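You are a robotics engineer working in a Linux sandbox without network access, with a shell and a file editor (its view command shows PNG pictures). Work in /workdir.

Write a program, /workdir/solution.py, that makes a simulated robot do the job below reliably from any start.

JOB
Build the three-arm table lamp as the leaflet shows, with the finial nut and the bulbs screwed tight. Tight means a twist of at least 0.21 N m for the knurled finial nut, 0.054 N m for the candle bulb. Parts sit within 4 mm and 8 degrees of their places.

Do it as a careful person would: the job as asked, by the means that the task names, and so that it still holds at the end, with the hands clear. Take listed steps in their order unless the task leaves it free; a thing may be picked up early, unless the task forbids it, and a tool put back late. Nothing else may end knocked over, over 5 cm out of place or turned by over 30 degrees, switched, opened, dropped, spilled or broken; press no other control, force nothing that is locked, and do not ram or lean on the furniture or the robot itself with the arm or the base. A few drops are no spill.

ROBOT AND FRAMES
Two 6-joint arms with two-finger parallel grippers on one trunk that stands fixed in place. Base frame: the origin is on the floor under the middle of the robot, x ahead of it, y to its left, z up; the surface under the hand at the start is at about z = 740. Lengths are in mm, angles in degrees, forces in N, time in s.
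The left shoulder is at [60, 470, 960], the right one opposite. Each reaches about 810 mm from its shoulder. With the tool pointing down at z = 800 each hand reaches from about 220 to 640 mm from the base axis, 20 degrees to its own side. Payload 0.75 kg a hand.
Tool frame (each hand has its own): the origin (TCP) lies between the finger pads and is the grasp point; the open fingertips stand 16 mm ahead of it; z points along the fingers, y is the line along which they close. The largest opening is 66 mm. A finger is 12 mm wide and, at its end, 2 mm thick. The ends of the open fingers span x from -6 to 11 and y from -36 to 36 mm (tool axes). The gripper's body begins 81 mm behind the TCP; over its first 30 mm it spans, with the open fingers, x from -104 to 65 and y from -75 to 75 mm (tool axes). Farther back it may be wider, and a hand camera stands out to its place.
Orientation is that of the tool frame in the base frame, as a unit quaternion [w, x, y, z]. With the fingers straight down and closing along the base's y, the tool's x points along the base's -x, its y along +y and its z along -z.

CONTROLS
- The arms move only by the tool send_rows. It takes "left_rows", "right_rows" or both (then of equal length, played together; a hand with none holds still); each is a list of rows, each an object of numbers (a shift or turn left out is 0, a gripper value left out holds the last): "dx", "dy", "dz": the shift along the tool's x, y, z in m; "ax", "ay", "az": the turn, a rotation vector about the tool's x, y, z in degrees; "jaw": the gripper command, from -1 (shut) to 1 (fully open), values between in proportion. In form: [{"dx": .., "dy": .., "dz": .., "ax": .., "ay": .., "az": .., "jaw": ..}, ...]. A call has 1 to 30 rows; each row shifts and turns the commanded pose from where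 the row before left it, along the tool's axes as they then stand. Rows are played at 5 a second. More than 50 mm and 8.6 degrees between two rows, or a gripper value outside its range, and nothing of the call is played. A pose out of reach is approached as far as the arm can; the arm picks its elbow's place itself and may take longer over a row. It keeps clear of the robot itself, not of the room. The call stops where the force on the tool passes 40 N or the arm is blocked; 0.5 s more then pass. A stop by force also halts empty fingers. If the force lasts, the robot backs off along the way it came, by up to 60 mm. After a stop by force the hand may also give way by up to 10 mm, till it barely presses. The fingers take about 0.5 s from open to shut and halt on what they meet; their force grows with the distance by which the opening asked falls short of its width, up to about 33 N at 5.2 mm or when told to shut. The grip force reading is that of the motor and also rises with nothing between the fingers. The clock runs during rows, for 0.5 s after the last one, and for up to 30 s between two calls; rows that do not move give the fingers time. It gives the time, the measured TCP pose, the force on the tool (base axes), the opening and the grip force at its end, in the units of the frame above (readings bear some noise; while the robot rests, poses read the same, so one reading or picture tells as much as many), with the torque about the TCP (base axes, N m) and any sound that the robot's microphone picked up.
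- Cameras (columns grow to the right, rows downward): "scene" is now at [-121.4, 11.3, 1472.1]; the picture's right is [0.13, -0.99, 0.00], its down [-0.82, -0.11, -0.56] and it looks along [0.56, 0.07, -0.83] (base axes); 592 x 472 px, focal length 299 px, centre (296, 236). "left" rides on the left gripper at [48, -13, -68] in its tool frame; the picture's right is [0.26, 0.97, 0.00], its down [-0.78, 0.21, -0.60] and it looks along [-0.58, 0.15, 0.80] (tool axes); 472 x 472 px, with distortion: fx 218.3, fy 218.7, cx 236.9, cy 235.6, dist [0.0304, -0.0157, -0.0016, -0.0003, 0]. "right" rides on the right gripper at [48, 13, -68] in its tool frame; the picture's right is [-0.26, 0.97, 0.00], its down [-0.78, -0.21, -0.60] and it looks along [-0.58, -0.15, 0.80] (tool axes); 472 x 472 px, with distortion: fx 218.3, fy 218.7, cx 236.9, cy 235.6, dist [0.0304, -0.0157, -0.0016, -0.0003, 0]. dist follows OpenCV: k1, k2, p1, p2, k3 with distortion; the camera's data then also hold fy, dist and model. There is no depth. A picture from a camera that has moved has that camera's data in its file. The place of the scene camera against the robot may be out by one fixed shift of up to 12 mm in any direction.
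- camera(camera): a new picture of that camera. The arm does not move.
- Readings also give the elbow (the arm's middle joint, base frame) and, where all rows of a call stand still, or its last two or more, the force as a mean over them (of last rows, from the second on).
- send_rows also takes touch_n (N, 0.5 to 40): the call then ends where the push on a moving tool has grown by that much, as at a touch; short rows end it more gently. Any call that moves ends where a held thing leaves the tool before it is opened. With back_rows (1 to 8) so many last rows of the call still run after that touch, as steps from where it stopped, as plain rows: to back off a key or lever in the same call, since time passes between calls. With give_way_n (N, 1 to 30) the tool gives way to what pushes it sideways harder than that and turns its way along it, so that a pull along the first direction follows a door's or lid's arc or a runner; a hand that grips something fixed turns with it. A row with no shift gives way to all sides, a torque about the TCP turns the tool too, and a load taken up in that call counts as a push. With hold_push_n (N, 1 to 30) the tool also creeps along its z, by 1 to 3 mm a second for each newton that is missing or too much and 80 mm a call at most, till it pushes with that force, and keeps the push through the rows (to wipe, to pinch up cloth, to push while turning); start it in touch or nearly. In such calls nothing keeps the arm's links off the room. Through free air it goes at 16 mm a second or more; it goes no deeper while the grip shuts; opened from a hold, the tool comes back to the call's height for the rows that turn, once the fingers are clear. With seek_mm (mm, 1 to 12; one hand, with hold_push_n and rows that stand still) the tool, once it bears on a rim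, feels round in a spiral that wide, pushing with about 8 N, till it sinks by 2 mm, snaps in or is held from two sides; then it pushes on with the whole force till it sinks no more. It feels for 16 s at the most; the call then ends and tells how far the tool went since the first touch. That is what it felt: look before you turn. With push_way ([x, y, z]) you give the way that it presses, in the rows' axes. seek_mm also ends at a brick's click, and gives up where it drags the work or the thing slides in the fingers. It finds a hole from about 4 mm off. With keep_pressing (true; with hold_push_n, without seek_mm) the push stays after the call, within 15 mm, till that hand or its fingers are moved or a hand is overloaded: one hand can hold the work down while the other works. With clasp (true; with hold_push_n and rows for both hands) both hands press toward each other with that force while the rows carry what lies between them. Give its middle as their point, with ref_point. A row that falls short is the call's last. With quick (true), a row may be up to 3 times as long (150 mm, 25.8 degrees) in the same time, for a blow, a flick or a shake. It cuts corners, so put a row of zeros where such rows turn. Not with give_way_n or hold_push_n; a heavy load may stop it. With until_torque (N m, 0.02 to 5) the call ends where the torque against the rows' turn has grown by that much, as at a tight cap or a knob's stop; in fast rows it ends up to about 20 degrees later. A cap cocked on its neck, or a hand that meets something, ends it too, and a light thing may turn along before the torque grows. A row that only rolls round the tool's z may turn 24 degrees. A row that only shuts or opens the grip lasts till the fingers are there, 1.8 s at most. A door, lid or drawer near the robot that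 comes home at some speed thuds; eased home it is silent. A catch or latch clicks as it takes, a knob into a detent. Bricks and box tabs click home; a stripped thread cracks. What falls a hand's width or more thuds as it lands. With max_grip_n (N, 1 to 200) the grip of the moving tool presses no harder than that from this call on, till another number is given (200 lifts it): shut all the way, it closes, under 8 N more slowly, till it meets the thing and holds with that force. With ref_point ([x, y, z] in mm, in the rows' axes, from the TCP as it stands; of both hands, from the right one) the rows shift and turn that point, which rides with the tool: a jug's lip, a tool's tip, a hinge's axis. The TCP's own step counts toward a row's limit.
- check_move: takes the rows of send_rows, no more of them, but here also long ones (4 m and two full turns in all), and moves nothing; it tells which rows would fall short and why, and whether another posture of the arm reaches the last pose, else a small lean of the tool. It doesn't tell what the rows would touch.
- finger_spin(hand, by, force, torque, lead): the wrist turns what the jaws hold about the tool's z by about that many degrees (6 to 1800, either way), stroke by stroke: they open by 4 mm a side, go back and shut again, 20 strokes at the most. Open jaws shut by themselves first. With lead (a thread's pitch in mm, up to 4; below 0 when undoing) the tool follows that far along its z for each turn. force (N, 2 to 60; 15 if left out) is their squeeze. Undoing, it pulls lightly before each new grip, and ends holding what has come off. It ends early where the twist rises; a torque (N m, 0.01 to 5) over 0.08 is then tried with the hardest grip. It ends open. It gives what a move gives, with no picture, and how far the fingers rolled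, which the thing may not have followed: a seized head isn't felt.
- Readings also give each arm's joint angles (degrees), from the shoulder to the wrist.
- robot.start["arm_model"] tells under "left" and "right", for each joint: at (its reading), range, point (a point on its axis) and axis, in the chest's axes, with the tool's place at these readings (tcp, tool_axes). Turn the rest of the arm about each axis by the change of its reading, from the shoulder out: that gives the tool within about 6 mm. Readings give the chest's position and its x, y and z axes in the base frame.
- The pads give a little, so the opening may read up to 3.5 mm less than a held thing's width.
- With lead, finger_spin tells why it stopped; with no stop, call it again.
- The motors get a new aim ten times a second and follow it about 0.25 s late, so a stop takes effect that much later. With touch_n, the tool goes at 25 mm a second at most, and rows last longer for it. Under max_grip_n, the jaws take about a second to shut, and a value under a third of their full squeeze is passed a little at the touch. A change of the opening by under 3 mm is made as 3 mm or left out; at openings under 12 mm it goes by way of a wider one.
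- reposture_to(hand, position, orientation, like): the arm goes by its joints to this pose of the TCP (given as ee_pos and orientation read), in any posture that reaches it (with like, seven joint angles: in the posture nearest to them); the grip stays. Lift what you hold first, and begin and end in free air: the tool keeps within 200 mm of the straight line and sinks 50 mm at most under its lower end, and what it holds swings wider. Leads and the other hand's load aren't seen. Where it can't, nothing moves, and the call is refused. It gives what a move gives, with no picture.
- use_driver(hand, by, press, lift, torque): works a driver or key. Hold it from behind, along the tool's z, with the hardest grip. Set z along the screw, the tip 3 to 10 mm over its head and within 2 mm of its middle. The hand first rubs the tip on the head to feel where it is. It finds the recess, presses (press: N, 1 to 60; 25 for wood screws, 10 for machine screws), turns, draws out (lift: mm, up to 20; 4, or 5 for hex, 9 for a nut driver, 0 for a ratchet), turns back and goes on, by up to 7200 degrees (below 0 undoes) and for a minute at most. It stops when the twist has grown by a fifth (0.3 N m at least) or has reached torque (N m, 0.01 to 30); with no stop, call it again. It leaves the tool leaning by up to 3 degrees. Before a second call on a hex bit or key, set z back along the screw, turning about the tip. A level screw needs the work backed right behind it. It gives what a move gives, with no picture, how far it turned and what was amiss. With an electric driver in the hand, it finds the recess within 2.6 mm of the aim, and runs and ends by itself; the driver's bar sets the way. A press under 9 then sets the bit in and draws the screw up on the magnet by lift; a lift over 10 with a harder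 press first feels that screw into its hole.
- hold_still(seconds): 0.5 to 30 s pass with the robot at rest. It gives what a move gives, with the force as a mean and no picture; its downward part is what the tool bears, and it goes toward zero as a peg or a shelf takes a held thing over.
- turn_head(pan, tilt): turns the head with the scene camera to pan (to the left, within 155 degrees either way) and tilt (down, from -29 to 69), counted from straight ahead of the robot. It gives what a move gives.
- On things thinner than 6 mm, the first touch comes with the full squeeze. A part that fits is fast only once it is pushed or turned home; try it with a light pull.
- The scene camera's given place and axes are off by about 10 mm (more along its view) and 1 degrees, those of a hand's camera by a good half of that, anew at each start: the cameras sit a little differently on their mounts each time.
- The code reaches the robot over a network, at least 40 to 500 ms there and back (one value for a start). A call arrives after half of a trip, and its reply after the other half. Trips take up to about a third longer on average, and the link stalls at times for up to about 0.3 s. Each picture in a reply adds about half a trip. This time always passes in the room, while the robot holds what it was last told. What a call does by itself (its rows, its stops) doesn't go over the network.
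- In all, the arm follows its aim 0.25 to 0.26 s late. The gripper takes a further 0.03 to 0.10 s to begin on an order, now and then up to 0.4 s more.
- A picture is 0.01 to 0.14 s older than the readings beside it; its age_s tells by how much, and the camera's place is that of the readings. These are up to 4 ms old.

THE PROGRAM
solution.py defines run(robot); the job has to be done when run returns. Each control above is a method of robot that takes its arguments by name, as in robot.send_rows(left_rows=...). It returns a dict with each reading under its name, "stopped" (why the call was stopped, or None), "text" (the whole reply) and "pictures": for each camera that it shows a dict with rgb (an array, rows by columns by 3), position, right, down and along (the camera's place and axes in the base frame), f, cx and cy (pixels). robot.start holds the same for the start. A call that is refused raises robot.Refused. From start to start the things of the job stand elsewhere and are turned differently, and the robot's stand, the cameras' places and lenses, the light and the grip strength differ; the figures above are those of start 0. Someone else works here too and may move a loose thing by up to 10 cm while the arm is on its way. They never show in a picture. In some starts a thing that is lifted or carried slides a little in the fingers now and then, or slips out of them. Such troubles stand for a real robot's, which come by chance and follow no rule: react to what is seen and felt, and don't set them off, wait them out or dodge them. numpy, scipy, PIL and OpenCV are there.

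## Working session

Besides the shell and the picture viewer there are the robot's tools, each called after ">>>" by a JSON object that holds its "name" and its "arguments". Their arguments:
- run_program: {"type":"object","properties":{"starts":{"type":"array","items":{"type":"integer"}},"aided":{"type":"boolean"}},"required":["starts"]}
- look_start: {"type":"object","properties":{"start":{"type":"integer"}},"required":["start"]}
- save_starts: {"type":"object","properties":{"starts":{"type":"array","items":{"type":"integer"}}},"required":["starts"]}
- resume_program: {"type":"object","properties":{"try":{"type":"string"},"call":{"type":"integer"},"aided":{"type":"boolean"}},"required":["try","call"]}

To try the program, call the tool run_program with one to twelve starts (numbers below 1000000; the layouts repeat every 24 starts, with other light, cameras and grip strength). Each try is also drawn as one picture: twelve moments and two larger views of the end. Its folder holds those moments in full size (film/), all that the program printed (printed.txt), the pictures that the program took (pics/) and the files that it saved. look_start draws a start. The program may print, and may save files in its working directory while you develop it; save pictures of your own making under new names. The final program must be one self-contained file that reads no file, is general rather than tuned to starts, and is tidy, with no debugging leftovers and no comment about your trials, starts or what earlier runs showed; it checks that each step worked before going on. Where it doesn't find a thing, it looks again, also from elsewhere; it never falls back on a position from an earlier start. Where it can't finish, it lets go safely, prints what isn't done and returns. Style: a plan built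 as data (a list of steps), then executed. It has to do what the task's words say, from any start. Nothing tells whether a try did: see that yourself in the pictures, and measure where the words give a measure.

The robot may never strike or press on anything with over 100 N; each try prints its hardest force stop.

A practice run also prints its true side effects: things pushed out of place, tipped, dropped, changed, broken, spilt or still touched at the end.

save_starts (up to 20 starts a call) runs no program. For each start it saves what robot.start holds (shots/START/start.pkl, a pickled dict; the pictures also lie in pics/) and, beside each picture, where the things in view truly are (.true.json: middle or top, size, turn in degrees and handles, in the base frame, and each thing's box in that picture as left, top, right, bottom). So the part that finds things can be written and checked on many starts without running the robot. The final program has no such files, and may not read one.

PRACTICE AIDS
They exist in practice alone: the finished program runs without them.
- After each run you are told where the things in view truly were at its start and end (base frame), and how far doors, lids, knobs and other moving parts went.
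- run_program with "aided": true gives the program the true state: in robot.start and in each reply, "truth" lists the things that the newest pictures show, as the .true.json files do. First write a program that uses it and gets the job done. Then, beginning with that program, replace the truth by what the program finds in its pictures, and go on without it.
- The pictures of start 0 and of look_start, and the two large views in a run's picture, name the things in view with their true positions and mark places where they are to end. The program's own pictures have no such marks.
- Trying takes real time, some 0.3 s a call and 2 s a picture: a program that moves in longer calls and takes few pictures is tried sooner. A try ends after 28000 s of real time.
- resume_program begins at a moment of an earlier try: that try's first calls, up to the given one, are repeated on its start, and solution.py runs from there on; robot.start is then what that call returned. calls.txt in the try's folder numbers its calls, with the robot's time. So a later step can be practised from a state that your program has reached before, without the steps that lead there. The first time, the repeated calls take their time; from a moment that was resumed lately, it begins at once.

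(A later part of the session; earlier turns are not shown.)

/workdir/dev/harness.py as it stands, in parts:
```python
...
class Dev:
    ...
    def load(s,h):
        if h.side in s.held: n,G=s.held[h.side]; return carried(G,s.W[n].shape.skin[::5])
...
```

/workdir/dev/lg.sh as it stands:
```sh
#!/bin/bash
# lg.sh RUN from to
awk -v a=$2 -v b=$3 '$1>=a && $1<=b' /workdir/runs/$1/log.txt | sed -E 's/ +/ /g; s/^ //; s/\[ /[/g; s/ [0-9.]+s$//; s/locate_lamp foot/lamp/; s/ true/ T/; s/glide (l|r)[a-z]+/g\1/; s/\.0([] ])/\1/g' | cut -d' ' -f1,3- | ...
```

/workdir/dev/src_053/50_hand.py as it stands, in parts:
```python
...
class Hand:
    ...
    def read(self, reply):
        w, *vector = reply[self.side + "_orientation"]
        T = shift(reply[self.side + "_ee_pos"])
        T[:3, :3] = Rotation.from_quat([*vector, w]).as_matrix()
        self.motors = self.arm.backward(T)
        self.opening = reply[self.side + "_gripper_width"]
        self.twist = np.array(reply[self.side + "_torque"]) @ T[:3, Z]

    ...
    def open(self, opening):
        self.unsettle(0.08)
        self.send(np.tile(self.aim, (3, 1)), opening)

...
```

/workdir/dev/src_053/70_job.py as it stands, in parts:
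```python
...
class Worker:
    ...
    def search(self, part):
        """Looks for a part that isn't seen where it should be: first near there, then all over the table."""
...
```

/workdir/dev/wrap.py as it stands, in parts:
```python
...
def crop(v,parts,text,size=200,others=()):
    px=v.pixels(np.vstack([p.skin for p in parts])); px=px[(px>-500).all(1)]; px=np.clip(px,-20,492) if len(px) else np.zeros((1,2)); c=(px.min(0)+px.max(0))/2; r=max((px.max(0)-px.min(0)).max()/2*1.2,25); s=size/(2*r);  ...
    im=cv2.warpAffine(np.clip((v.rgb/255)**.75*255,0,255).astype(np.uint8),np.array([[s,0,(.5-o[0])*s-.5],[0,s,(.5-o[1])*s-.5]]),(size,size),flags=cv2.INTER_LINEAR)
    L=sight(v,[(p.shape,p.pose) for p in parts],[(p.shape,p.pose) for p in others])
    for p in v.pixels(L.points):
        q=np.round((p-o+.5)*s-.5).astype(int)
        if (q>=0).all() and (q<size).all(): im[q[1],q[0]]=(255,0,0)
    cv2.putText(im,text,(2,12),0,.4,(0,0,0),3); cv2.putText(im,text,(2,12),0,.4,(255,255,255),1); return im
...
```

View /workdir/dev/a.png

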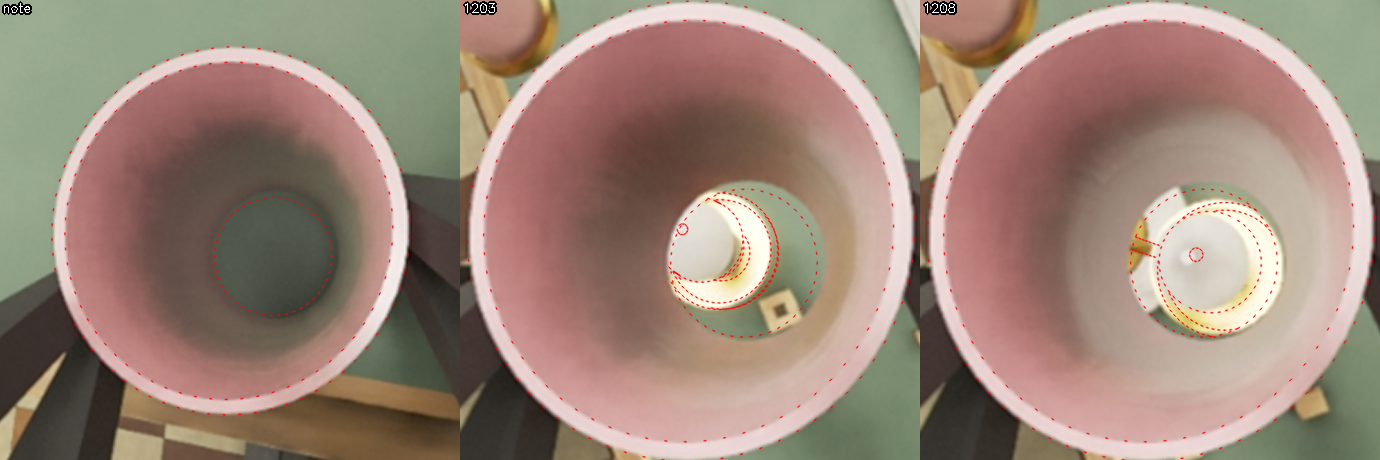

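```bash
cd /workdir/dev; cat > st.py <<'EOF'
import sys,re,glob,collections
import numpy as np
runs=[r for a in sys.argv[1:] for r in sorted(glob.glob(f'/workdir/runs/{a}*'))]
num=lambda s:np.array(list(map(float,re.findall(r'-?\d+\.?\d*',s))))
pk=collections.defaultdict(list); home=collections.defaultdict(list); pulls=[]; conf=collections.defaultdict(list); big=[]
for r in runs:
    L=open(r+'/log.txt').read().split('\n'); n=0; tag=r.split('/')[-1].replace('_start','_')
    for i,l in enumerate(L):
        w=l.split()
        if len(w)<4: continue
        if w[2]=='PECK': n+=1; kind=w[3]; last=i
        if w[2]=='confirm' or (w[2]=='TROUBLE' and n):
            pk[kind].append(n); n=0
            if w[2]=='confirm':
                conf[kind].append(float(re.search(r'sup (\S+?)/',l)[1]))
                g=[x for x in L[last:i] if ' glide ' in x]
                if kind!='nut' and len(g)>=3: home[kind].append(num(re.search(r'miss \[(.*?)\]',g[-3])[1])[2]-3.5)
        if w[2]=='twirl' and w[4]=='-220':
            z=float(w[8]); g=L[i+1]; F0=num(re.search(r'F \[(.*?)\]',l)[1])
            if ' glide ' in g: pulls.append((tag,w[0],round(num(re.search(r'\[(.*?)\]',g)[1])[2]-z,1),F0[2],num(re.search(r'F \[(.*?)\]',g)[1]),'twist',w[10],'caught' if ' glide ' in L[i+2] and abs(num(re.search(r'miss \[(.*?)\]',L[i+2])[1])[2])<9 and 'twirl' not in L[i+3] else 'NOT'))
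        if w[2]=='swing':
            m=num(re.search(r'miss \[(.*?)\]',l)[1])
            if np.linalg.norm(m)>14 and int(w[0])>50: big.append(f'{tag}:{w[0]} {np.linalg.norm(m):.0f}')
for k in pk: print(k,'pecks',sorted(collections.Counter(pk[k]).items()),'home',np.round(np.percentile(home[k],[0,10,50,90,97,100]),1) if home[k] else '','conf',np.round(np.percentile(conf[k],[0,10,50]),2))
for p in pulls: print(*p)
print(big)
EOF
python3 st.py 050 053; ./lg.sh 053_start15 100 232 | grep -v "kept\| gl \| gr " | cut -c1-125 | head -70
```

```text
101 PECK stem [-1.8 0.2] [-0.2 0.3 -7.1] True
113 lamp [0.8 -0.4 -0.3 -0.1 -0.2 0] sup 0.54/0.54 n495 T [513 50 829] tilt 0 err [2.3 -6 -0.3]
113 confirm stem [0.8 0.8 -0.3 -0.1 -0 0] sup 0.35/0.35 n155 T [514 49 803] tilt 0 relerr [-0.1 0.4 -0.3]
113 STEP 2 mount bead cpu 42
113 plan bead loose [377.7 112.9 764.6] -> [515.4 44 820.7] left lean 22 camera down cost 3 [55.5 55.5]
114 swing left 1 [353.8 112.6 835] [58 25 104 -28 44 81] miss [0.5 -0.3 2.3]
115 locate bead [-0.5 0.3 0 0.1 0 -0] sup 0.55/0.55 n89 T [375 117 764] tilt 0 relerr [-0.2 2.2 0.4]
117 locate bead [-0.1 -0.3 -0.1 0 -0 0] sup 0.52/0.50 n175 T [375 117 764] tilt 0 relerr [-0.3 1.9 0.3]
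119 locate bead [-0.1 -0.1 0.2 0 -0.1 -0] sup 0.49/0.39 n259 T [375 117 764] tilt 0 relerr [-0.5 1.7 0.6]
121 shut left F [-3.2 5.2 1.4] w 40 33.5
122 note_load bead [0.3 -0.1 -0 -0 -0 0] sup 0.27/0.27 n77 T [375 116 764] tilt 0 relerr [-0.8 2.1 0.9]
124 plan bead held [378.1 112.9 808.3] -> [515.4 44 820.7] left lean 22 camera down cost 1 [0 55.5]
125 swing left 3 [537.2 82.9 958.4] [42 44 44 -11 75 37] miss [-1.8 -4.9 -4.9]
126 lamp [-0.7 0.3 -0.3 0 -0.2 -0] sup 0.54/0.54 n249 T [513 50 829] tilt 0 err [1.9 -5.8 -0.3]
129 lamp [0.1 -0.1 -0.3 0 -0.1 0] sup 0.56/0.57 n604 T [513 50 829] tilt 0 err [1.9 -5.9 -0.3]
131 lamp [0.1 -0.2 0 0 -0 0] sup 0.56/0.58 n577 T [513 50 829] tilt 0 err [2 -6 0]
133 PECK bead [0 0] [-2.4 1.5 1.4] False
137 PECK bead [0 0] [-0.5 -0.5 4.2] False
142 PECK bead [1 0.2] [0.6 0.3 -0.5] False
144 lamp [0.2 0.3 -0.1 0 -0.1 -0] sup 0.56/0.57 n601 T [513 50 829] tilt 0 err [2.2 -5.8 -0.1]
146 lamp [-0.1 -0.2 -0.4 0 -0.1 -0] sup 0.55/0.56 n564 T [513 50 829] tilt 0 err [2.1 -6 -0.4]
149 PECK bead [1.8 -0.2] [2.6 -2 0.8] False
156 PECK bead [1.8 0] [2.5 0.2 -1.6] False
160 PECK bead [-1.5 0.2] [-1.9 0.5 1.6] False
162 examine bead [-4.6 1.2 4.8 -0 0 0] sup 0.62/0.62 n59 T [516 47 937] tilt 10 relerr [4.3 1.2 -2.4]
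162 note_load bead [0.1 -0 -0.1 0 0 0] sup 0.08/0.08 n75 T [516 47 937] tilt 10 relerr [4.2 1.2 -2.4]
162 lamp [0.3 0 0.4 0 0.1 -0] sup 0.56/0.56 n625 T [513 50 829] tilt 0 err [2.2 -5.9 0.4]
164 examine bead [0 0 0 0 0 0] sup 0.00/0.00 n0 T [510 48 931] tilt 11 relerr [4.7 1.6 -3.2]
164 examine bead [2.4 0.3 -1.7 0 0 -0] sup 0.11/0.11 n78 T [510 48 931] tilt 11 relerr [1.9 2.4 -2.5]
164 note_load bead [0 0 -0.1 0 0 -0] sup 0.11/0.11 n76 T [510 48 931] tilt 11 relerr [1.8 2.4 -2.4]
164 lamp [-0.3 0 -0.1 0.1 -0 -0] sup 0.57/0.59 n597 T [513 50 829] tilt 0 err [2.1 -5.9 -0.1]
166 PECK bead [1 -1] [1.3 -0.5 -0.3] False
172 PECK bead [-0.2 1.2] [0.7 0.5 -0.3] False
177 PECK bead [-2 -1] [-0.7 -2 -0] False
179 examine bead [-0.4 -0 0.1 -0 -0 0] sup 0.00/0.00 n5 T [510 49 931] tilt 10 relerr [2.1 1.7 -1.7]
179 examine bead [0.1 -0 -0.4 0 0 -0] sup 0.11/0.11 n75 T [510 49 931] tilt 10 relerr [1.4 1.8 -1.4]
179 note_load bead [-0 0 -0 0 0 -0] sup 0.11/0.11 n76 T [510 49 931] tilt 10 relerr [1.4 1.8 -1.4]
179 lamp [0.1 -0.4 -0.2 0.1 -0 0] sup 0.57/0.59 n589 T [513 50 829] tilt 0 err [2.1 -6.3 -0.2]
181 examine bead [-0 0 0.1 -0 -0 0] sup 0.00/0.00 n7 T [511 50 932] tilt 10 relerr [0.9 2.3 -1.5]
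181 examine bead [0.1 -0.1 -0.4 0 0 -0] sup 0.12/0.12 n76 T [511 50 932] tilt 10 relerr [0.6 2.2 -1.2]
181 note_load bead [0 -0 0 0 0 -0] sup 0.12/0.12 n77 T [511 50 932] tilt 10 relerr [0.6 2.2 -1.2]
181 lamp [-0.2 0.4 -0.2 0.1 -0.1 -0] sup 0.58/0.59 n588 T [513 50 829] tilt 0 err [1.9 -5.9 -0.2]
184 PECK bead [-0.5 1.2] [1.1 1.8 -0.2] False
189 PECK bead [-2.2 -0.8] [-0.9 -1.3 0.2] False
194 PECK bead [-0.8 1.2] [-0.1 0.1 0.2] False
196 examine bead [0.2 0 -0.1 -0 0 0] sup 0.00/0.00 n6 T [510 47 935] tilt 10 relerr [1.3 1.9 -1.5]
196 examine bead [0 0.1 0.3 0 0 -0] sup 0.11/0.11 n77 T [510 47 935] tilt 10 relerr [1.6 1.9 -1.8]
196 note_load bead [-0 0 -0 0 0 -0] sup 0.11/0.11 n77 T [510 47 935] tilt 10 relerr [1.6 1.9 -1.8]
196 lamp [0.3 0 -0.1 0.1 -0.1 -0] sup 0.57/0.58 n606 T [513 50 829] tilt 0 err [2.2 -5.9 -0.1]
198 examine bead [0 0 0 0 0 0] sup 0.00/0.00 n0 T [509 47 933] tilt 10 relerr [1.2 2.5 -2.3]
198 examine bead [-0 -0 0.1 0 0 -0] sup 0.12/0.12 n77 T [509 47 933] tilt 10 relerr [1.3 2.4 -2.4]
198 note_load bead [-0 -0 -0 0 0 -0] sup 0.11/0.11 n77 T [509 47 933] tilt 10 relerr [1.3 2.4 -2.4]
198 lamp [-0.1 0 -0.2 0.1 -0 -0] sup 0.57/0.59 n595 T [513 50 829] tilt 0 err [2 -5.9 -0.2]
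200 PECK bead [-2.8 -0.8] [-2.2 -0.1 3.4] False
205 PECK bead [-0.8 1.5] [0.5 0.1 -0.6] False
210 PECK bead [-0.8 1.5] [0.8 1.3 -0.5] False
212 examine bead [0.4 0 -0.2 -0 -0 0] sup 0.00/0.00 n4 T [512 49 940] tilt 10 relerr [0.4 2.3 -1.2]
212 examine bead [0 0.1 -0.3 0 -0 -0] sup 0.10/0.10 n77 T [512 49 940] tilt 10 relerr [0.8 2.4 -0.9]
212 note_load bead [0 0 0 0 -0 -0] sup 0.10/0.10 n77 T [512 49 940] tilt 10 relerr [0.8 2.4 -0.9]
212 lamp [-0.1 -0.1 -0.1 0 -0.1 -0] sup 0.57/0.58 n610 T [513 50 829] tilt 0 err [1.9 -6 -0.1]
214 examine bead [-0.1 -0 0 -0 -0 0] sup 0.00/0.00 n6 T [511 50 930] tilt 10 relerr [1.3 2.3 -1.7]
214 examine bead [-0.1 0.1 0.5 0 -0 -0] sup 0.10/0.10 n77 T [511 50 930] tilt 10 relerr [1.4 2.3 -2.1]
214 note_load bead [-0 0 -0 0 0 -0] sup 0.10/0.10 n75 T [511 50 930] tilt 10 relerr [1.4 2.3 -2.1]
214 lamp [0.2 -0.1 -0.1 0.1 -0 0] sup 0.57/0.58 n585 T [513 50 829] tilt 0 err [2.1 -6 -0.1]
218 PECK bead [-0.8 1.5] [0.8 0.9 -0.7] False
222 PECK bead [-0.8 1.8] [0.6 -0.2 4.7] False
226 PECK bead [-0.8 1.8] [0 1.5 -0.6] False
226 TROUBLE the bead won't go on
227 plan bead held [514.8 44.2 948.6] -> [355 140 749] left lean 22 camera down cost 1 [0 55.5]
228 swing left 3 [355.4 139.6 808.4] [55 25 110 -31 37 84] miss [1.5 1.2 2.8]Traceback (most recent call last):
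  File "/workdir/dev/st.py", line 15, in <module>
    conf[kind].append(float(re.search(r'sup (\S+?)/',l)[1]))
                            ~~~~~~~~~~~~~~~~~~~~~~~~~~~^^^
TypeError: 'NoneType' object is not subscriptable
```

```bash
cd /workdir/dev; sed -i "s|r'sup (\\\\S+?)/'|r'sup ([0-9.]+)'|" st.py; python3 st.py 050 053;  ./lg.sh 053_start15 124 162 | grep -v "lamp" | cut -c1-125 | head -40
```

```text
stem pecks [(1, 11), (2, 4), (4, 1)] home [-0.6 -0.6  0.1  0.7  2.3  3.7] conf [0.27 0.28 0.31]
bead pecks [(1, 4), (2, 5), (3, 1), (4, 2), (5, 1), (6, 1), (7, 1), (17, 1), (18, 1)] home [-0.2 -0.2  0.6  1.8  2.6  2.6] conf [0.47 0.48 0.64]
hub pecks [(1, 12), (2, 2), (3, 2)] home [-1.  -0.3  0.3  0.7  0.8  0.8] conf [0.45 0.5  0.56]
arm pecks [(1, 46), (2, 2)] home [-2.2 -0.7  0.1  1.4  1.7  1.9] conf [0.35 0.37 0.48]
cover pecks [(1, 14), (2, 2)] home [-0.3  0.   0.9  2.3  3.   3.4] conf [0.32 0.43 0.57]
nut pecks [(1, 15), (3, 1)] home  conf [0.25 0.33 0.38]
pan pecks [(1, 28), (2, 7), (3, 2), (7, 1), (10, 1)] home [-2.2 -0.9  0.7  2.4  3.2  3.6] conf [0.37 0.46 0.6 ]
sleeve pecks [(1, 36), (2, 2), (3, 1)] home [-2.1 -1.  -0.3  0.4  0.7  1.1] conf [0.42 0.52 0.68]
bulb pecks [(1, 38), (2, 1)] home [-3.6 -2.7 -1.9 -0.4  0.2  1.4] conf [0.21 0.29 0.44]
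shade pecks [(1, 31), (2, 3), (8, 1)] home [-2.8 -0.5  0.9  2.9  3.3  3.3] conf [0.12 0.31 0.39]
050_24 382 1.3 1.8 [ -2.2  -0.8 -14.6] twist 0.03 caught
050_25 425 1.2 -0.6 [ -3.8  -6.7 -16.2] twist 0.06 caught
050_26 395 0.6 0.2 [ -0.1   0.2 -16.6] twist 0.10 caught
050_27 404 2.5 -6.4 [ -2.4  -2.4 -13.5] twist 0.01 caught
050_28 372 0.9 -0.9 [ -0.3   0.8 -14.3] twist 0.05 caught
050_31 468 0.7 -0.6 [ -4.4  -6.6 -16.5] twist 0.04 caught
053_11 425 0.3 -0.9 [ -1.1  -2.  -16.9] twist 0.04 caught
053_12 422 1.7 -3.1 [ -0.4  -0.2 -14.8] twist 0.04 caught
053_15 513 2.3 -3.6 [ -3.5   3.8 -15.3] twist 0.04 caught
053_16 463 1.4 -0.7 [ -3.9  -5.7 -16.3] twist 0.05 caught
053_17 452 0.6 -5.4 [ -3.5  -4.8 -16.5] twist 0.08 caught
053_18 527 3.5 -2.0 [ -5.5   9.3 -17.2] twist 0.08 NOT
053_18 539 4.0 -14.8 [  0.9  -1.6 -18.4] twist 0.03 NOT
053_18 551 4.2 -7.1 [  5.8  -9.8 -20.7] twist 0.08 NOT
053_22 384 1.4 -3.5 [  2.7   4.3 -14.8] twist 0.04 caught
053_27 423 0.9 -2.3 [ -0.7  -0.7 -14.8] twist 0.03 caught
053_28 378 1.0 2.9 [ -0.9  -2.5 -15.4] twist 0.02 caught
053_8 414 1.1 -6.7 [ -2.7  -4.1 -16.1] twist 0.02 caught
['050_24:606 15', '050_31:582 15', '053_12:874 14', '053_15:1029 17', '053_16:236 18', '053_16:618 22', '053_16:1190 25', '053_17:899 14', '053_18:554 36', '053_18:556 20', '053_18:678 15', '053_18:682 23', '053_18:860 25', '053_18:862 16', '053_8:820 18']
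124 kept bead 0.97 66
124 plan bead held [378.1 112.9 808.3] -> [515.4 44 820.7] left lean 22 camera down cost 1 [0 55.5]
125 swing left 3 [537.2 82.9 958.4] [42 44 44 -11 75 37] miss [-1.8 -4.9 -4.9]
126 kept bead 0.96 66
127 gl [517.3 45 958.7] miss [1 1 -0.6] 0.2 F [-9.8 10.6 -3.7] w 40.0
128 gl [517.2 45 946.5] miss [1 1 2.2] 0.1 F [11.5 -12.8 0.9] w 40.0
129 kept bead 0.98 66
130 gl [515.5 44.7 938.2] miss [-0.9 0.8 1.8] 0.3 F [11.4 -12 0.7] w 40.0
131 kept bead 0.98 66
132 gl [515 43.9 931.9] miss [-1.5 0.1 -3.7] 0.6 F [1.5 -3.2 1.7] w 40.0
133 gl [514.3 45.1 933.1] miss [-2.3 1.3 0.3] 0.5 F [-1.6 0 -3.6] w 40.0
133 PECK bead [0 0] [-2.4 1.5 1.4] False
134 gl [515.8 43.6 945] miss [-0.7 -0.2 0.3] 0.3 F [-9.9 9.9 -3] w 40.0
135 gl [516.2 45.5 938.6] miss [-0.4 1.7 1.9] 0.4 F [10.6 -13.2 0.9] w 40.0
136 gl [516.7 43.9 935.9] miss [0.2 0.1 0.1] 0.2 F [-10.1 9.7 -2.5] w 40.0
137 gl [516 43.3 935.8] miss [-0.5 -0.5 2.9] 0.1 F [8.5 -9 -0.8] w 40.0
137 PECK bead [0 0] [-0.5 -0.5 4.2] False
138 gl [516.5 43.8 944.7] miss [-1 -0.2 0] 0.2 F [-9.9 9.8 -3.2] w 40.0
139 gl [517.8 44 938.4] miss [0.3 0 1.7] 0.2 F [4.9 -4.4 -1.7] w 40.0
140 gl [518.2 43.5 938.9] miss [0.7 -0.5 3.3] 0.4 F [9.9 -10.3 0.9] w 40.0
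141 gl [516.6 44.5 931] miss [-0.9 0.4 -1.8] 0.2 F [3.7 -5 5.5] w 40.0
142 gl [517 44 931.1] miss [-0.5 0 1.1] 0.2 F [-3.8 3.4 3.7] w 40.0
142 PECK bead [1 0.2] [0.6 0.3 -0.5] False
143 gl [518.2 42.6 944.6] miss [-0.1 -0.9 -0.1] 0.1 F [-6.2 6.2 -2.1] w 40.0
144 kept bead 0.98 66
145 gl [519.2 44.6 937.5] miss [0.7 0.9 1] 0.3 F [12.3 -11.8 -0.6] w 40.0
146 kept bead 0.96 66
147 gl [517.8 44.4 934.2] miss [-0.5 0.8 -0.3] 0.2 F [-6.3 6.8 -2.3] w 40.0
148 gl [518.2 42.5 932.2] miss [-0.2 -1.1 0.5] 0.3 F [-7.5 7.3 -1.6] w 40.0
149 gl [518.9 41.9 932] miss [0.6 -1.7 3.1] 0.7 F [5.4 -6.6 9.9] w 40.0
149 PECK bead [1.8 -0.2] [2.6 -2 0.8] False
150 gl [516.9 43.2 938.3] miss [-1.5 -0.7 -5.9] 0.5 F [-7.4 7.1 -2.6] w 40.0
151 gl [518.7 44.5 938.1] miss [0.4 0.7 1.9] 0.2 F [12.6 -12.6 0.9] w 40.0
152 gl [519.2 42 938.1] miss [0.9 -1.8 2.8] 0.7 F [-2.6 1.9 -0.6] w 40.0
153 gl [519.4 43.2 934] miss [1.1 -0.7 1.5] 0.4 F [-1.7 1.6 0.1] w 40.0
154 gl [518.5 43.5 931.9] miss [0.2 -0.4 2.2] 0.2 F [-8.3 8.9 -0.4] w 40.0
155 gl [520.3 43.8 930.5] miss [2 -0.1 3.6] 0.6 F [-0.7 0.5 6.3] w 40.0
156 gl [518.9 44.1 929.6] miss [0.5 0.3 5.5] 0.6 F [9.6 -10.9 2] w 40.0
156 PECK bead [1.8 0] [2.5 0.2 -1.6] False
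157 gl [515.2 43.8 944] miss [0.1 -0.3 -0.2] 0.4 F [2 -1.8 -3.3] w 40.0
```

```bash
cd /workdir/dev; python3 - <<'EOF'
from PIL import Image
im=Image.open('/workdir/runs/053_start15/crops_2.jpg'); print(im.size); im.crop((0,0,1600,400)).save('b.png')
EOF
```

```text
(1600, 1600)
```

View /workdir/dev/b.png

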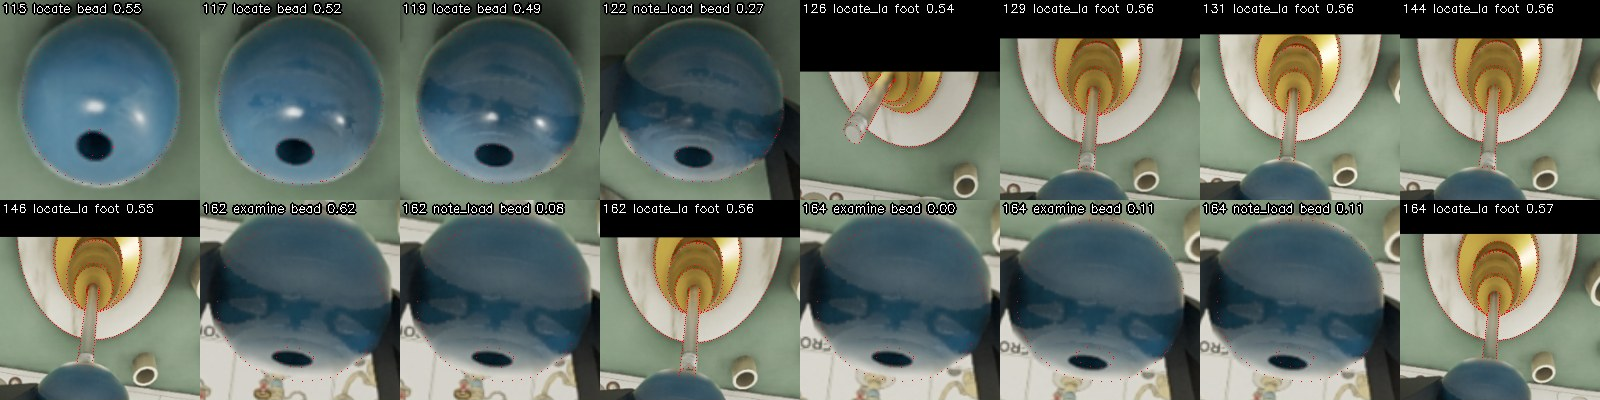

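```bash
cd /workdir/dev; python3 - <<'EOF'
import glob
for r in sorted(glob.glob('/workdir/runs/05[03]*')):
    P=[]
    for l in open(r+'/log.txt'):
        w=l.split()
        if len(w)>3 and w[2]=='PECK': P.append(w)
        if len(w)>3 and w[2] in('confirm','TROUBLE'):
            if len(P)>=3 and P[0][3]!='bead': print(r[-11:],P[0][3],P[0][0],w[0],' | '.join(' '.join(p[4:]).replace('[ ','[').replace('True','T').replace('False','F').split('] ',1)[1] for p in P))
            P=[]
EOF
```

```text
050_start24 hub 219 240 [0.8 0.8 2.2] F | [1.5 -0.9 -0.9] F | [0.8 0.1 -8.3] T
053_start11 pan 583 602 [1.1 0.7 1.5] F | [0.8 1.3 0.7] F | [-1.0 0.2 -12.6] T
053_start11 shade 1051 1133 [1.4 0.1 -6.7] T | [0.3 -0.9 0.4] F | [0.6 0.9 -8.3] T | [-0.8 -0.1 -4.8] T | [-1.8 1.0 -2.3] F | [3.2 -0.5 -5.1] T | [1.7 -1.9 -5.4] T | [-2.7 0.7 -6.8] T
053_start12 pan 618 707 [0.2 0.1 1.2] F | [-1.7 0.1 -6.8] T | [-1.5 0.5 -10.0] T | [0.4 -3.0 4.0] F | [-0.9 -0.0 -8.6] T | [2.5 -1.0 3.3] F | [0.0 0.9 -5.0] T | [0.3 -2.0 -0.5] F | [-0.1 0.0 -6.1] T | [1.7 1.4 -4.7] T
053_start15 stem 83 113 [0.3 0.2 -0.1] F | [-0.5 -0.4 0.2] F | [1.5 -0.9 -3.0] F | [-0.2 0.3 -7.1] T
053_start15 pan 702 752 [0.5 -1.9 -1.9] F | [0.8 -0.7 -2.0] F | [0.6 -0.7 -2.1] F | [0.3 -0.3 -2.1] F | [-0.2 -0.6 -2.4] F | [-0.3 0.9 -2.1] F | [-1.2 0.1 -5.8] T
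053_start16 hub 298 316 [0.4 -0.5 -0.5] F | [0.7 -1.1 9.8] F | [0.2 0.4 -5.0] T
053_start18 nut 524 553 [0.9 -2.4 -2.2] T | [1.9 -0.5 -1.0] T | [0.2 -1.6 3.9] F
/053_start8 pan 546 564 [0.6 -0.4 -0.2] F | [-0.3 -0.3 0.4] F | [-0.4 1.2 -5.0] T
/053_start8 sleeve 647 667 [-0.3 0.4 0.2] F | [2.6 0.4 -1.9] F | [-0.3 0.1 -8.6] T
```

```bash
cd /workdir/dev; cat refine.py | head -50; python3 -c "
import pickle
s=pickle.load(open('/workdir/shots/0/start.pkl','rb'))
print([j['range'] for j in s['arm_model']['right']['joints']] if 'joints' in s['arm_model']['right'] else s['arm_model']['right'])"; ls exp; cat exp/$(ls -t exp | head -1) | head -20
```

```text
exec(open('/workdir/dev/lib.py').read())
RUN='041_start0'; ARMS=run_arms(RUN); ST=pickle.load(open(f'/workdir/runs/{RUN}/state_1.pkl','rb')); TOUR=[t for t in pickle.load(open(f'/workdir/runs/{RUN}/tour.pkl','rb')) if t[2][0]<272]
ALL=[Part(k,p) for k,p,*_ in ST['parts']]
racks=[Part('rack',shift(*p.pose[:2,3],MAT_TOP)@spin(Z,bearing(p.pose[:3,0]))) for p in ALL if p.kind=='arm']
def setup(kind):
    T=[t for t in TOUR if t[0]==kind]; part=ALL[T[0][1]]; V=[view_of(RUN,ARMS,t[2]) for t in T]; O=[p for p in ALL+racks if p is not part]
    for v in V: v.place()
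    tilt=3 if kind in('bulb','shade','arm') else 0.1
    part.move(fit([part],V,part.pose@shift(part.shape.middle),[2,2,2,tilt,tilt,3*(kind in('hub','arm'))],O,(7,4,2.5,2)).motion)
    return part,V,O
def nudge(v,motion): v.camera=inverse(motion)@v.camera; v.eye=v.camera[:3,3]
def lateral(part,V,O):
    out=[]
    for v in V:
        ax=v.camera.copy(); ax[:3,3]=part.middle; w=unit(part.middle-v.eye); x=unit(np.cross(ax[:3,1],w)); ax[:3,:3]=np.c_[x,np.cross(w,x),w]
        f=fit([part],[v],ax,[1.5,1.5,.01,.01,.01,.2],O,(6,3,2,1.5)); nudge(v,f.motion); out.append(f.step[:2])
    return np.array(out)
def rect(v,part,s=8,pad=4,zr=None,R=None,over=True):
    e=carried(inverse(part.pose),v.eye); el=np.degrees(np.arctan2(e[2]-part.shape.middle[2],np.hypot(*e[:2])))
    T=part.pose@spin(Z,bearing(e)+90)@spin(X,90); R=R or part.shape.box[1,0]+pad; zr=zr or (part.shape.box[0,2]-pad,part.shape.box[1,2]+pad)
    im=ortho(v,T,(-R,R),zr,s,.7).copy(); L=sight(v,[(part.shape,part.pose)],[]); 
    if over:
        q=carried(inverse(T),L.points); ey=carried(inverse(T),v.eye); q=ey+(q-ey)*(ey[2]/(ey[2]-q[:,2]))[:,None]
        for p in q: cv2.circle(im,(int((p[0]+R)*s*16),int((zr[1]-p[1])*s*16)),16,(255,0,0),-1,cv2.LINE_AA,4)
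    cv2.putText(im,f'{v.number} el {el:.0f}',(2,12),0,.45,(255,255,255),1); return im
def elev(v,part):
    e=carried(inverse(part.pose),v.eye); return np.degrees(np.arctan2(e[2]-part.shape.middle[2],np.hypot(*e[:2])))
def refine(kind,bodies,fixed,rounds=(3,2.5,2,1.5,1.5,1.2,1.2),data=None,sig=0.8):
    """bodies: list of Lathe or other; fixed: function(body index, vertex, axis)->sigma"""
    SHAPES[kind]=Shape(*bodies); groups=data or [setup(kind)]
    lat=[i for i,b in enumerate(bodies) if isinstance(b,Lathe)]; off=dict(zip(lat,np.cumsum([0]+[2*len(bodies[i].outline) for i in lat])))
    x0=np.concatenate([bodies[i].outline.ravel() for i in lat]); x=x0.copy(); N=len(x)
    sg=np.array([fixed(i,*bodies[i].outline[k],a) for i in lat for k in range(len(bodies[i].outline)) for a in (0,1)],float); sg=np.where(sg<0,sig,np.maximum(sg,1e-3))
    for part,V,O in groups: lateral(part,V,O)
    nv=sum(len(g[1]) for g in groups); acc=np.zeros(3*nv+6*len(groups))
    for reach in rounds:
        rows=[]; j=0
        for g,(part,V,O) in enumerate(groups):
          for v in V:
            L=sight(v,[(part.shape,part.pose)],[(p.shape,p.pose) for p in O]); j+=1
            if len(L.points)<4: continue
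            px=v.pixels(L.points); pl,w=find_edges(L,px,reach+1.5)
            G=np.stack([np.sum((v.pixels(L.points+.05*e)-px)*L.normals,1)/.05 for e in np.eye(3)],1)   # px per mm of room shift
            J=np.zeros((len(px),N+len(acc))); loc=carried(inverse(part.pose),L.points); Gl=G@part.pose[:3,:3]; best=np.full(len(px),.05)
            for i in lat:
                b=bodies[i]; q=loc-b.at; rz=np.c_[np.hypot(q[:,0],q[:,1]),q[:,2]]; t=np.clip(np.sum((rz[:,None]-b.outline)*b.runs,-1)/np.maximum(np.sum(b.runs**2,-1),1e-9),0,1)
                d=length(b.outline+t[...,None]*b.runs-rz[:,None]); k=d.argmin(1); n=np.arange(len(k)); m=d[n,k]<best; best=np.minimum(best,d[n,k]); t=t[n,k]
                gr=np.c_[np.sum(Gl[:,:2]*unit(q[:,:2]),1),Gl[:,2]]; J[m,:N]=0
                for kk,ww in ((k,1-t),((k+1)%len(b.outline),t)):
                    for a in (0,1): J[n[m],off[i]+2*kk[m]+a]+=(ww*gr[:,a])[m]
{'at': [61.28, 21.1, 0.0, 63.87, 0.06, 95.96, 60.97], 'range': [[-175.0, 175.0], [-104.0, 70.0], [0.0, 0.0], [2.0, 178.0], [-175.0, 175.0], [-105.0, 126.0], [-175.0, 175.0]], 'point': [[60.0, -470.0, -48.1], [60.0, -470.0, 0.0], [60.0, -470.0, 0.0], [138.6, -326.6, 258.5], [234.3, -151.9, 276.0], [282.2, -64.5, 284.8], [281.3, -65.9, 180.1]], 'axis': [[0.0, 0.0, 1.0], [-0.8769, 0.4806, 0.0], [0.0, 0.0, 0.0], [-0.8769, 0.4806, 0.0], [0.4787, 0.8736, 0.0878], [-0.877, 0.4805, 0.001], [-0.0087, -0.0137, -0.9999]], 'slides': [False, False, False, False, False, False, False], 'tcp': [280.6, -67.2, 85.1], 'tool_axes': [[-1.0, -0.0046, 0.008], [-0.0047, 0.9999, -0.0136], [-0.0079, -0.0137, -0.9999]]}
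keepout.py
peck.py
shapes.py
stops.py
torque.py
torque2.py
def experiment(job):
    nut=job.planner.mounted('nut')[0]; thread=THREADS['nut']
    hand,grasp,arc=job.planner.stroke(nut); arm=hand.arm; grasp=spin(Z,-100)@grasp
    at=lambda G:shift(nut.pose[:3,3])@G
    job.travel(hand,arm.joints_for(withdrawn(at(grasp),hand)),FULL_OPENING); job.follow_thread(nut,thread,hand.look())
    def trial(G,row,total,tq,look,**kw):
        if look: hand.glide(raised(at(G),5)); job.follow_thread(nut,thread,hand.look())
        hand.glide(at(G),free=False); hand.settle(at(G)); hand.shut(200); T0=hand.pose; c=nut.pose[:,3]; q0=hand.motors[5]; n=round(total/row)
        r=hand.robot.send_rows(**{hand.side+'_rows':[dict(az=row)]*n},until_torque=tq,**kw); hand.read(r)
        hand.aim=hand.motors.copy() if r['stopped'] or kw.get('hold_push_n') else arm.backward(arm.forward(hand.aim)@spin(Z,row*n))
        out=f"{tq}:{'HIT' if r['stopped'] else 'no'}({hand.motors[5]-q0:.0f},{-hand.twist:.2f},dx{((inverse(hand.pose)@c)-(inverse(T0)@c))[0]:.1f},z{T0[2,3]-c[2]:.1f})"
        hand.open(42); return bool(r['stopped']),out
    for name,G,row,kw in [('base',grasp,24,{}),('base',grasp,6,{}),('deep',raised(grasp,-2.2),24,{}),('deep',raised(grasp,-2.2),8,{}),('shallow',raised(grasp,5),24,{}),
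                          ('x',raised(grasp,-1)@shift(2,0,0),24,{}),('quick',raised(grasp,-1),25,dict(quick=True)),('knobpress',raised(grasp,11.5),8,dict(hold_push_n=25))]:
        outs=[]; misses=0; tq=.2
        while misses<2 and tq<.41:
            try: hit,o=trial(G,row,48,round(tq,2),len(outs)%2==0,**kw)
            except Exception as e: say('ERR',repr(e)[:200]); hand.open(44); break
            outs.append(o); misses+=not hit; tq+=.04*hit
        say('TRIAL',name,row,*outs)
```

```bash
cd /workdir/dev; ./lg.sh 053_start11 1044 1133 | grep -v "kept" | awk '/PECK/{print; p=1; next} p&&/ g[lr] /{n++; if(n==3||n==2){l=$0}; if (n==3) {print; p=0;n=0}; next} /lamp|arm|examine/{print}' | cut -c1-125; echo; ./lg.sh 053_start12 610 660 | grep -v "kept" | cut -c1-125 | head -48; cat exp/keepout.py
```

```text
1045 lamp [1.4 -1.1 -1.3 0.1 0.9 0.3] sup 0.28/0.36 n1237 T [381 -62 829] tilt 0 err [5.3 1.3 -2.8]
1045 locate_lamp arm [0.2 -0.1 -0 -0 0.2 -0.5] sup 0.15/0.18 n317 T [321 -84 883] tilt 0 relerr [-0.9 2.1 1.3]
1047 lamp [0.1 -0.1 -1.2 0.1 1 0] sup 0.29/0.35 n1243 T [381 -62 829] tilt 0 err [5.2 1.3 -2.9]
1047 locate_lamp arm [0.2 -0.1 0 -0 0.1 -0.4] sup 0.15/0.18 n322 T [321 -84 883] tilt 0 relerr [-1.2 2.4 1.2]
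1051 PECK shade [0 0] [1.4 0.1 -6.7] True
1056 gl [292.4 -85.3 1042.4] miss [-2.6 -0.1 0.6] 0.3 F [-2.1 3.7 -1.8] w 55.4
1060 PECK shade [-0.5 0] [0.3 -0.9 0.4] False
1063 gl [294 -84.4 1030.6] miss [1.2 0.4 1] 0.4 F [5.2 -10.7 1.5] w 55.4
1066 PECK shade [-0.8 0.5] [0.6 0.9 -8.3] True
1071 gl [294.6 -84.7 1041.6] miss [0.4 -0.3 -0.1] 0.5 F [-4 6.2 -3.9] w 55.4
1073 lamp [0.2 -1 -1.4 0.3 1 0.2] sup 0.30/0.36 n1252 T [381 -62 829] tilt 0 err [5.2 1 -3]
1073 locate_lamp arm [0.2 -0 -0 -0 0 0.4] sup 0.16/0.23 n334 T [321 -85 883] tilt 0 relerr [-1.3 2.9 1.1]
1075 lamp [-0 0.3 -1.2 0.3 1 -0] sup 0.30/0.36 n1248 T [381 -62 829] tilt 0 err [5.3 1.2 -2.8]
1075 locate_lamp arm [0.1 -0 -0 -0 0.1 0.2] sup 0.16/0.23 n331 T [321 -85 883] tilt 0 relerr [-1.3 2.7 1]
1079 PECK shade [-1.2 0.2] [-0.8 -0.1 -4.8] True
1084 gl [293.2 -90 950.2] miss [0.5 -2.9 12.2] 1.6 F [0.1 -0.4 7.9] w 55.4
1085 examine shade [0.3 -0 -0.2 -0 -3.4 -0] sup 0.89/0.89 n262 T [290 -97 932] tilt 3 relerr [-4.7 0.7 2]
1092 PECK shade [-1.8 1] [-1.8 1 -2.3] False
1095 gl [296.3 -88.2 1029.8] miss [0.7 -0.3 -1] 0.1 F [5.6 -11.2 1.4] w 55.4
1097 PECK shade [2 -1.2] [3.2 -0.5 -5.1] True
1102 gl [299.3 -86.2 1041.8] miss [2.6 0.9 1.1] 0.1 F [-4.6 8.5 -3.7] w 55.4
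1104 lamp [-0.1 -2.2 -0.6 0.3 0.5 0.5] sup 0.26/0.32 n1263 T [381 -62 829] tilt 0 err [6.1 0 -1.3]
1104 locate_lamp arm [0.1 0 0 0 0.1 0] sup 0.16/0.24 n322 T [322 -87 883] tilt 0 relerr [-2.3 4 0.9]
1106 lamp [0.5 0 -0.8 0.4 0.7 -0] sup 0.26/0.33 n1269 T [381 -62 829] tilt 0 err [6.3 0.3 -1.7]
1106 locate_lamp arm [-0 0 0 -0 0.1 0.3] sup 0.14/0.24 n320 T [322 -87 883] tilt 0 relerr [-2.2 3.9 0.9]
1110 PECK shade [1.8 -1.5] [1.7 -1.9 -5.4] True
1115 gl [294.6 -94.5 949.5] miss [-0.7 -3.3 12.1] 1.2 F [2.1 -4 10.4] w 55.4
1116 examine shade [0.1 0 0 0.4 -4.5 0.2] sup 0.96/0.96 n244 T [291 -102 931] tilt 4 relerr [-4.7 2.4 2.3]
1123 PECK shade [-2 -0.5] [-2.7 0.7 -6.8] True
1128 gl [291.2 -89 943.6] miss [0 -0.9 6.8] 0.9 F [0.9 -1.4 5] w 55.4
1133 lamp [-1.3 -2.6 0.5 1.4 0.8 0.3] sup 0.34/0.34 n869 T [382 -62 829] tilt 0 err [4.2 -0.7 -0.1]
1133 locate_lamp arm [-0.1 0 -0.3 -0 0.4 0.7] sup 0.28/0.28 n422 T [322 -87 883] tilt 0 relerr [-0.7 3 0.3]

610 gl [422.3 -111.5 961.1] miss [-0.7 -1 -1.5] 0.3 F [-9 11 -2.5] w 56.9
611 gl [423.6 -110.8 946.8] miss [0.6 -0.4 -0.8] 0.4 F [10.8 -13.1 0] w 56.9
612 lamp [0.5 0.3 -0.3 0.3 0.2 0.1] sup 0.28/0.42 n1497 T [325 -101 829] tilt 0 err [-0.2 -2.6 0]
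612 locate_lamp arm [0.1 -0.2 0 -0 0.1 -1.8] sup 0.25/0.26 n192 T [389 -113 883] tilt 0 relerr [0.2 -0.3 -0.8]
613 gl [424 -113.5 940.5] miss [0.6 -0.7 0.6] 0.3 F [-3.1 4.9 0] w 56.9
614 lamp [-0.3 -0.3 -0.5 0.3 0.1 -0] sup 0.30/0.44 n1479 T [325 -101 829] tilt 0 err [-0.3 -2.8 -0.2]
614 locate_lamp arm [-0 -0 -0 -0 0 -0.1] sup 0.27/0.31 n187 T [389 -113 883] tilt 0 relerr [0.2 -0.4 -0.8]
615 gl [423.8 -113.3 940.6] miss [0.6 0 2.6] 0.2 F [9.5 -12.2 0.7] w 56.9
616 gl [423.5 -113.1 936.4] miss [0.3 0.2 1.2] 0.3 F [8.1 -10.6 -0.3] w 56.9
617 gl [423.3 -113 935.9] miss [0.2 0.3 3.5] 0.1 F [8.2 -10.6 0.9] w 56.9
618 gl [423.4 -113.2 936] miss [0.3 0.1 6.4] 0.2 F [7.9 -8.5 0.9] w 56.9
618 PECK pan [0 0] [0.2 0.1 1.2] False
619 gl [422.5 -114 948.1] miss [0.3 0 0.3] 0.4 F [-2.7 3.6 -0.5] w 56.9
620 gl [422.4 -113.7 941.4] miss [0.3 0.4 1.6] 0.1 F [10 -12.9 -0.1] w 56.9
621 gl [422 -114 939] miss [-0.2 0 0.4] 0.2 F [2.2 -3.1 2.2] w 56.9
622 gl [422 -113.7 936.5] miss [-0.1 0.3 0.7] 0.1 F [0.5 0 2] w 56.9
623 gl [421.8 -113.5 932] miss [-0.3 0.5 -0.9] 0.2 F [3.7 -2.8 2.2] w 56.9
624 gl [421.5 -113.3 928] miss [-0.7 0.8 -2.1] 0.3 F [-0.6 0.1 2] w 56.9
624 PECK pan [-1 -0.8] [-1.7 0.1 -6.8] True
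625 gl [421.4 -112.4 914.9] miss [-0 0.8 2.2] 0.2 F [9.7 -11.3 -0.1] w 56.9
627 gl [422.2 -113.8 905.6] miss [0.8 -0.6 8.4] 0.8 F [0.5 0.1 6] w 56.9
629 gl [420.6 -113.7 950.1] miss [-0.8 -0.5 2.4] 0.2 F [-9.4 10.4 -1.7] w 56.9
630 gl [422.1 -114.5 950.2] miss [-0.3 0 2.5] 0.3 F [-8.9 11.3 -1.7] w 56.9
631 gl [422.6 -114.9 945.6] miss [0.2 -0.4 5.9] 0.2 F [8 -10.7 0.1] w 56.9
632 gl [421.8 -114 942.2] miss [-0.6 0.6 -0.7] 0.3 F [7.7 -10.5 -0.5] w 56.9
633 gl [421.2 -113.3 939.8] miss [-1.2 1.2 -0.3] 0.3 F [5.6 -6.5 -0.9] w 56.9
634 gl [422 -114.2 938.1] miss [-0.4 0.3 0.8] 0.3 F [-8.5 9.8 -0.9] w 56.9
635 gl [421.9 -113.3 935.4] miss [-0.5 1.2 0.9] 0.4 F [5.9 -6 -0.3] w 56.9
636 gl [421.6 -112.9 924.8] miss [-0.8 1.6 -6.8] 0.7 F [4.5 -4.5 1.2] w 56.9
636 PECK pan [-0.8 -1.2] [-1.5 0.5 -10] True
637 gl [421.9 -111.8 914.6] miss [0.3 0.9 1.8] 0.4 F [10.1 -14.8 -0.5] w 56.9
639 gl [422.3 -112.7 905.1] miss [0.7 0.1 7.9] 1 F [1.2 -1.1 6.3] w 56.9
641 gl [420.6 -112.7 947.8] miss [-1.1 0.1 0.1] 0.2 F [-8.7 10.8 -1.8] w 56.9
642 gl [422.1 -114.3 948.3] miss [-0.5 0.2 0.5] 0.2 F [-8.3 10.1 -1.6] w 56.9
643 lamp [0.2 0.3 -0.5 0.3 0.1 0] sup 0.30/0.42 n1508 T [326 -101 829] tilt 0 err [-1.1 -2.5 -0.2]
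643 locate_lamp arm [0 -0 0 -0 0.2 -0.5] sup 0.26/0.23 n192 T [390 -113 883] tilt 0 relerr [0.1 -0.9 -0.9]
644 gl [422.7 -114.4 940.7] miss [-0.2 0.5 1.1] 0.3 F [-4.5 6.3 -0.1] w 56.9
645 lamp [0 0.6 -0.3 0.3 0.1 0.3] sup 0.30/0.43 n1483 T [326 -101 829] tilt 0 err [-1.2 -2.5 -0]
645 locate_lamp arm [0.2 0 0 -0 0.1 -0.2] sup 0.28/0.28 n185 T [390 -113 883] tilt 0 relerr [0.3 -0.7 -0.9]
646 gl [423.4 -116.3 939.2] miss [0.4 -1.6 1.5] 0.5 F [-0.2 1.5 1.3] w 56.9
647 gl [423.2 -114.8 938.7] miss [0.2 -0.1 3.7] 0.5 F [2.6 -4.1 -0.1] w 56.9
648 gl [423.9 -116.3 938.5] miss [0.8 -1.6 6.4] 0.9 F [2 -3 8.5] w 56.9
648 PECK pan [-0.5 -1.2] [0.4 -3 4] False
649 gl [423.4 -115.7 945.2] miss [0.6 -1.1 -2.5] 0.3 F [-9.3 11.3 -1.8] w 56.9
650 gl [422.9 -114.3 938.2] miss [0.1 0.4 -1.5] 0.4 F [10.6 -13.2 0.4] w 56.9
651 gl [423.1 -113.7 936.1] miss [0.3 1 0.7] 0.4 F [0 -0.1 3] w 56.9
652 gl [423.3 -113.2 932.9] miss [0.5 1.5 0.3] 0.5 F [-1.4 3 2.6] w 56.9
653 gl [422.7 -113.6 926.1] miss [-0.1 1.1 -3.7] 0.3 F [2.5 -2.6 3.1] w 56.9
def experiment(job):
    job.park(job.hands[0]); hand=job.hands[1]; hand.swing([PARKED]); hand.swing([np.array([45,-5,105,0,80,0.])])
    for z in (880,950,1050):
      for q6 in (0,-150,150):
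        for y in (-50,-150):
          out=[]
          for x in (300,270,240,210,180):
            p=np.array([x,y,z],float); az=bearing(p-hand.arm.shoulder); T=shift(p)@spin(Z,az-q6)@spin(Y,180)
            q=hand.arm.backward(T); path=np.linspace(hand.aim,q,28); P=hand.arm.forward(path); st=to_step(inverse(P[:-1])@P[1:])*([.001]*3+[1]*3)
            r=hand.robot.check_move(right_rows=[dict(zip(("dx","dy","dz","ax","ay","az"),map(float,s))) for s in st])
            t=r['text']; cx=carried(T,hand_corners(66))[:,0].min(); out.append(f'{x}({cx:.0f}):{t[:150] if "short" in t and "No row" not in t else "ok"}')
            if z==880 and x==300 and q6==0 and y==-50: say(t)
          say(z,q6,y,out)
```

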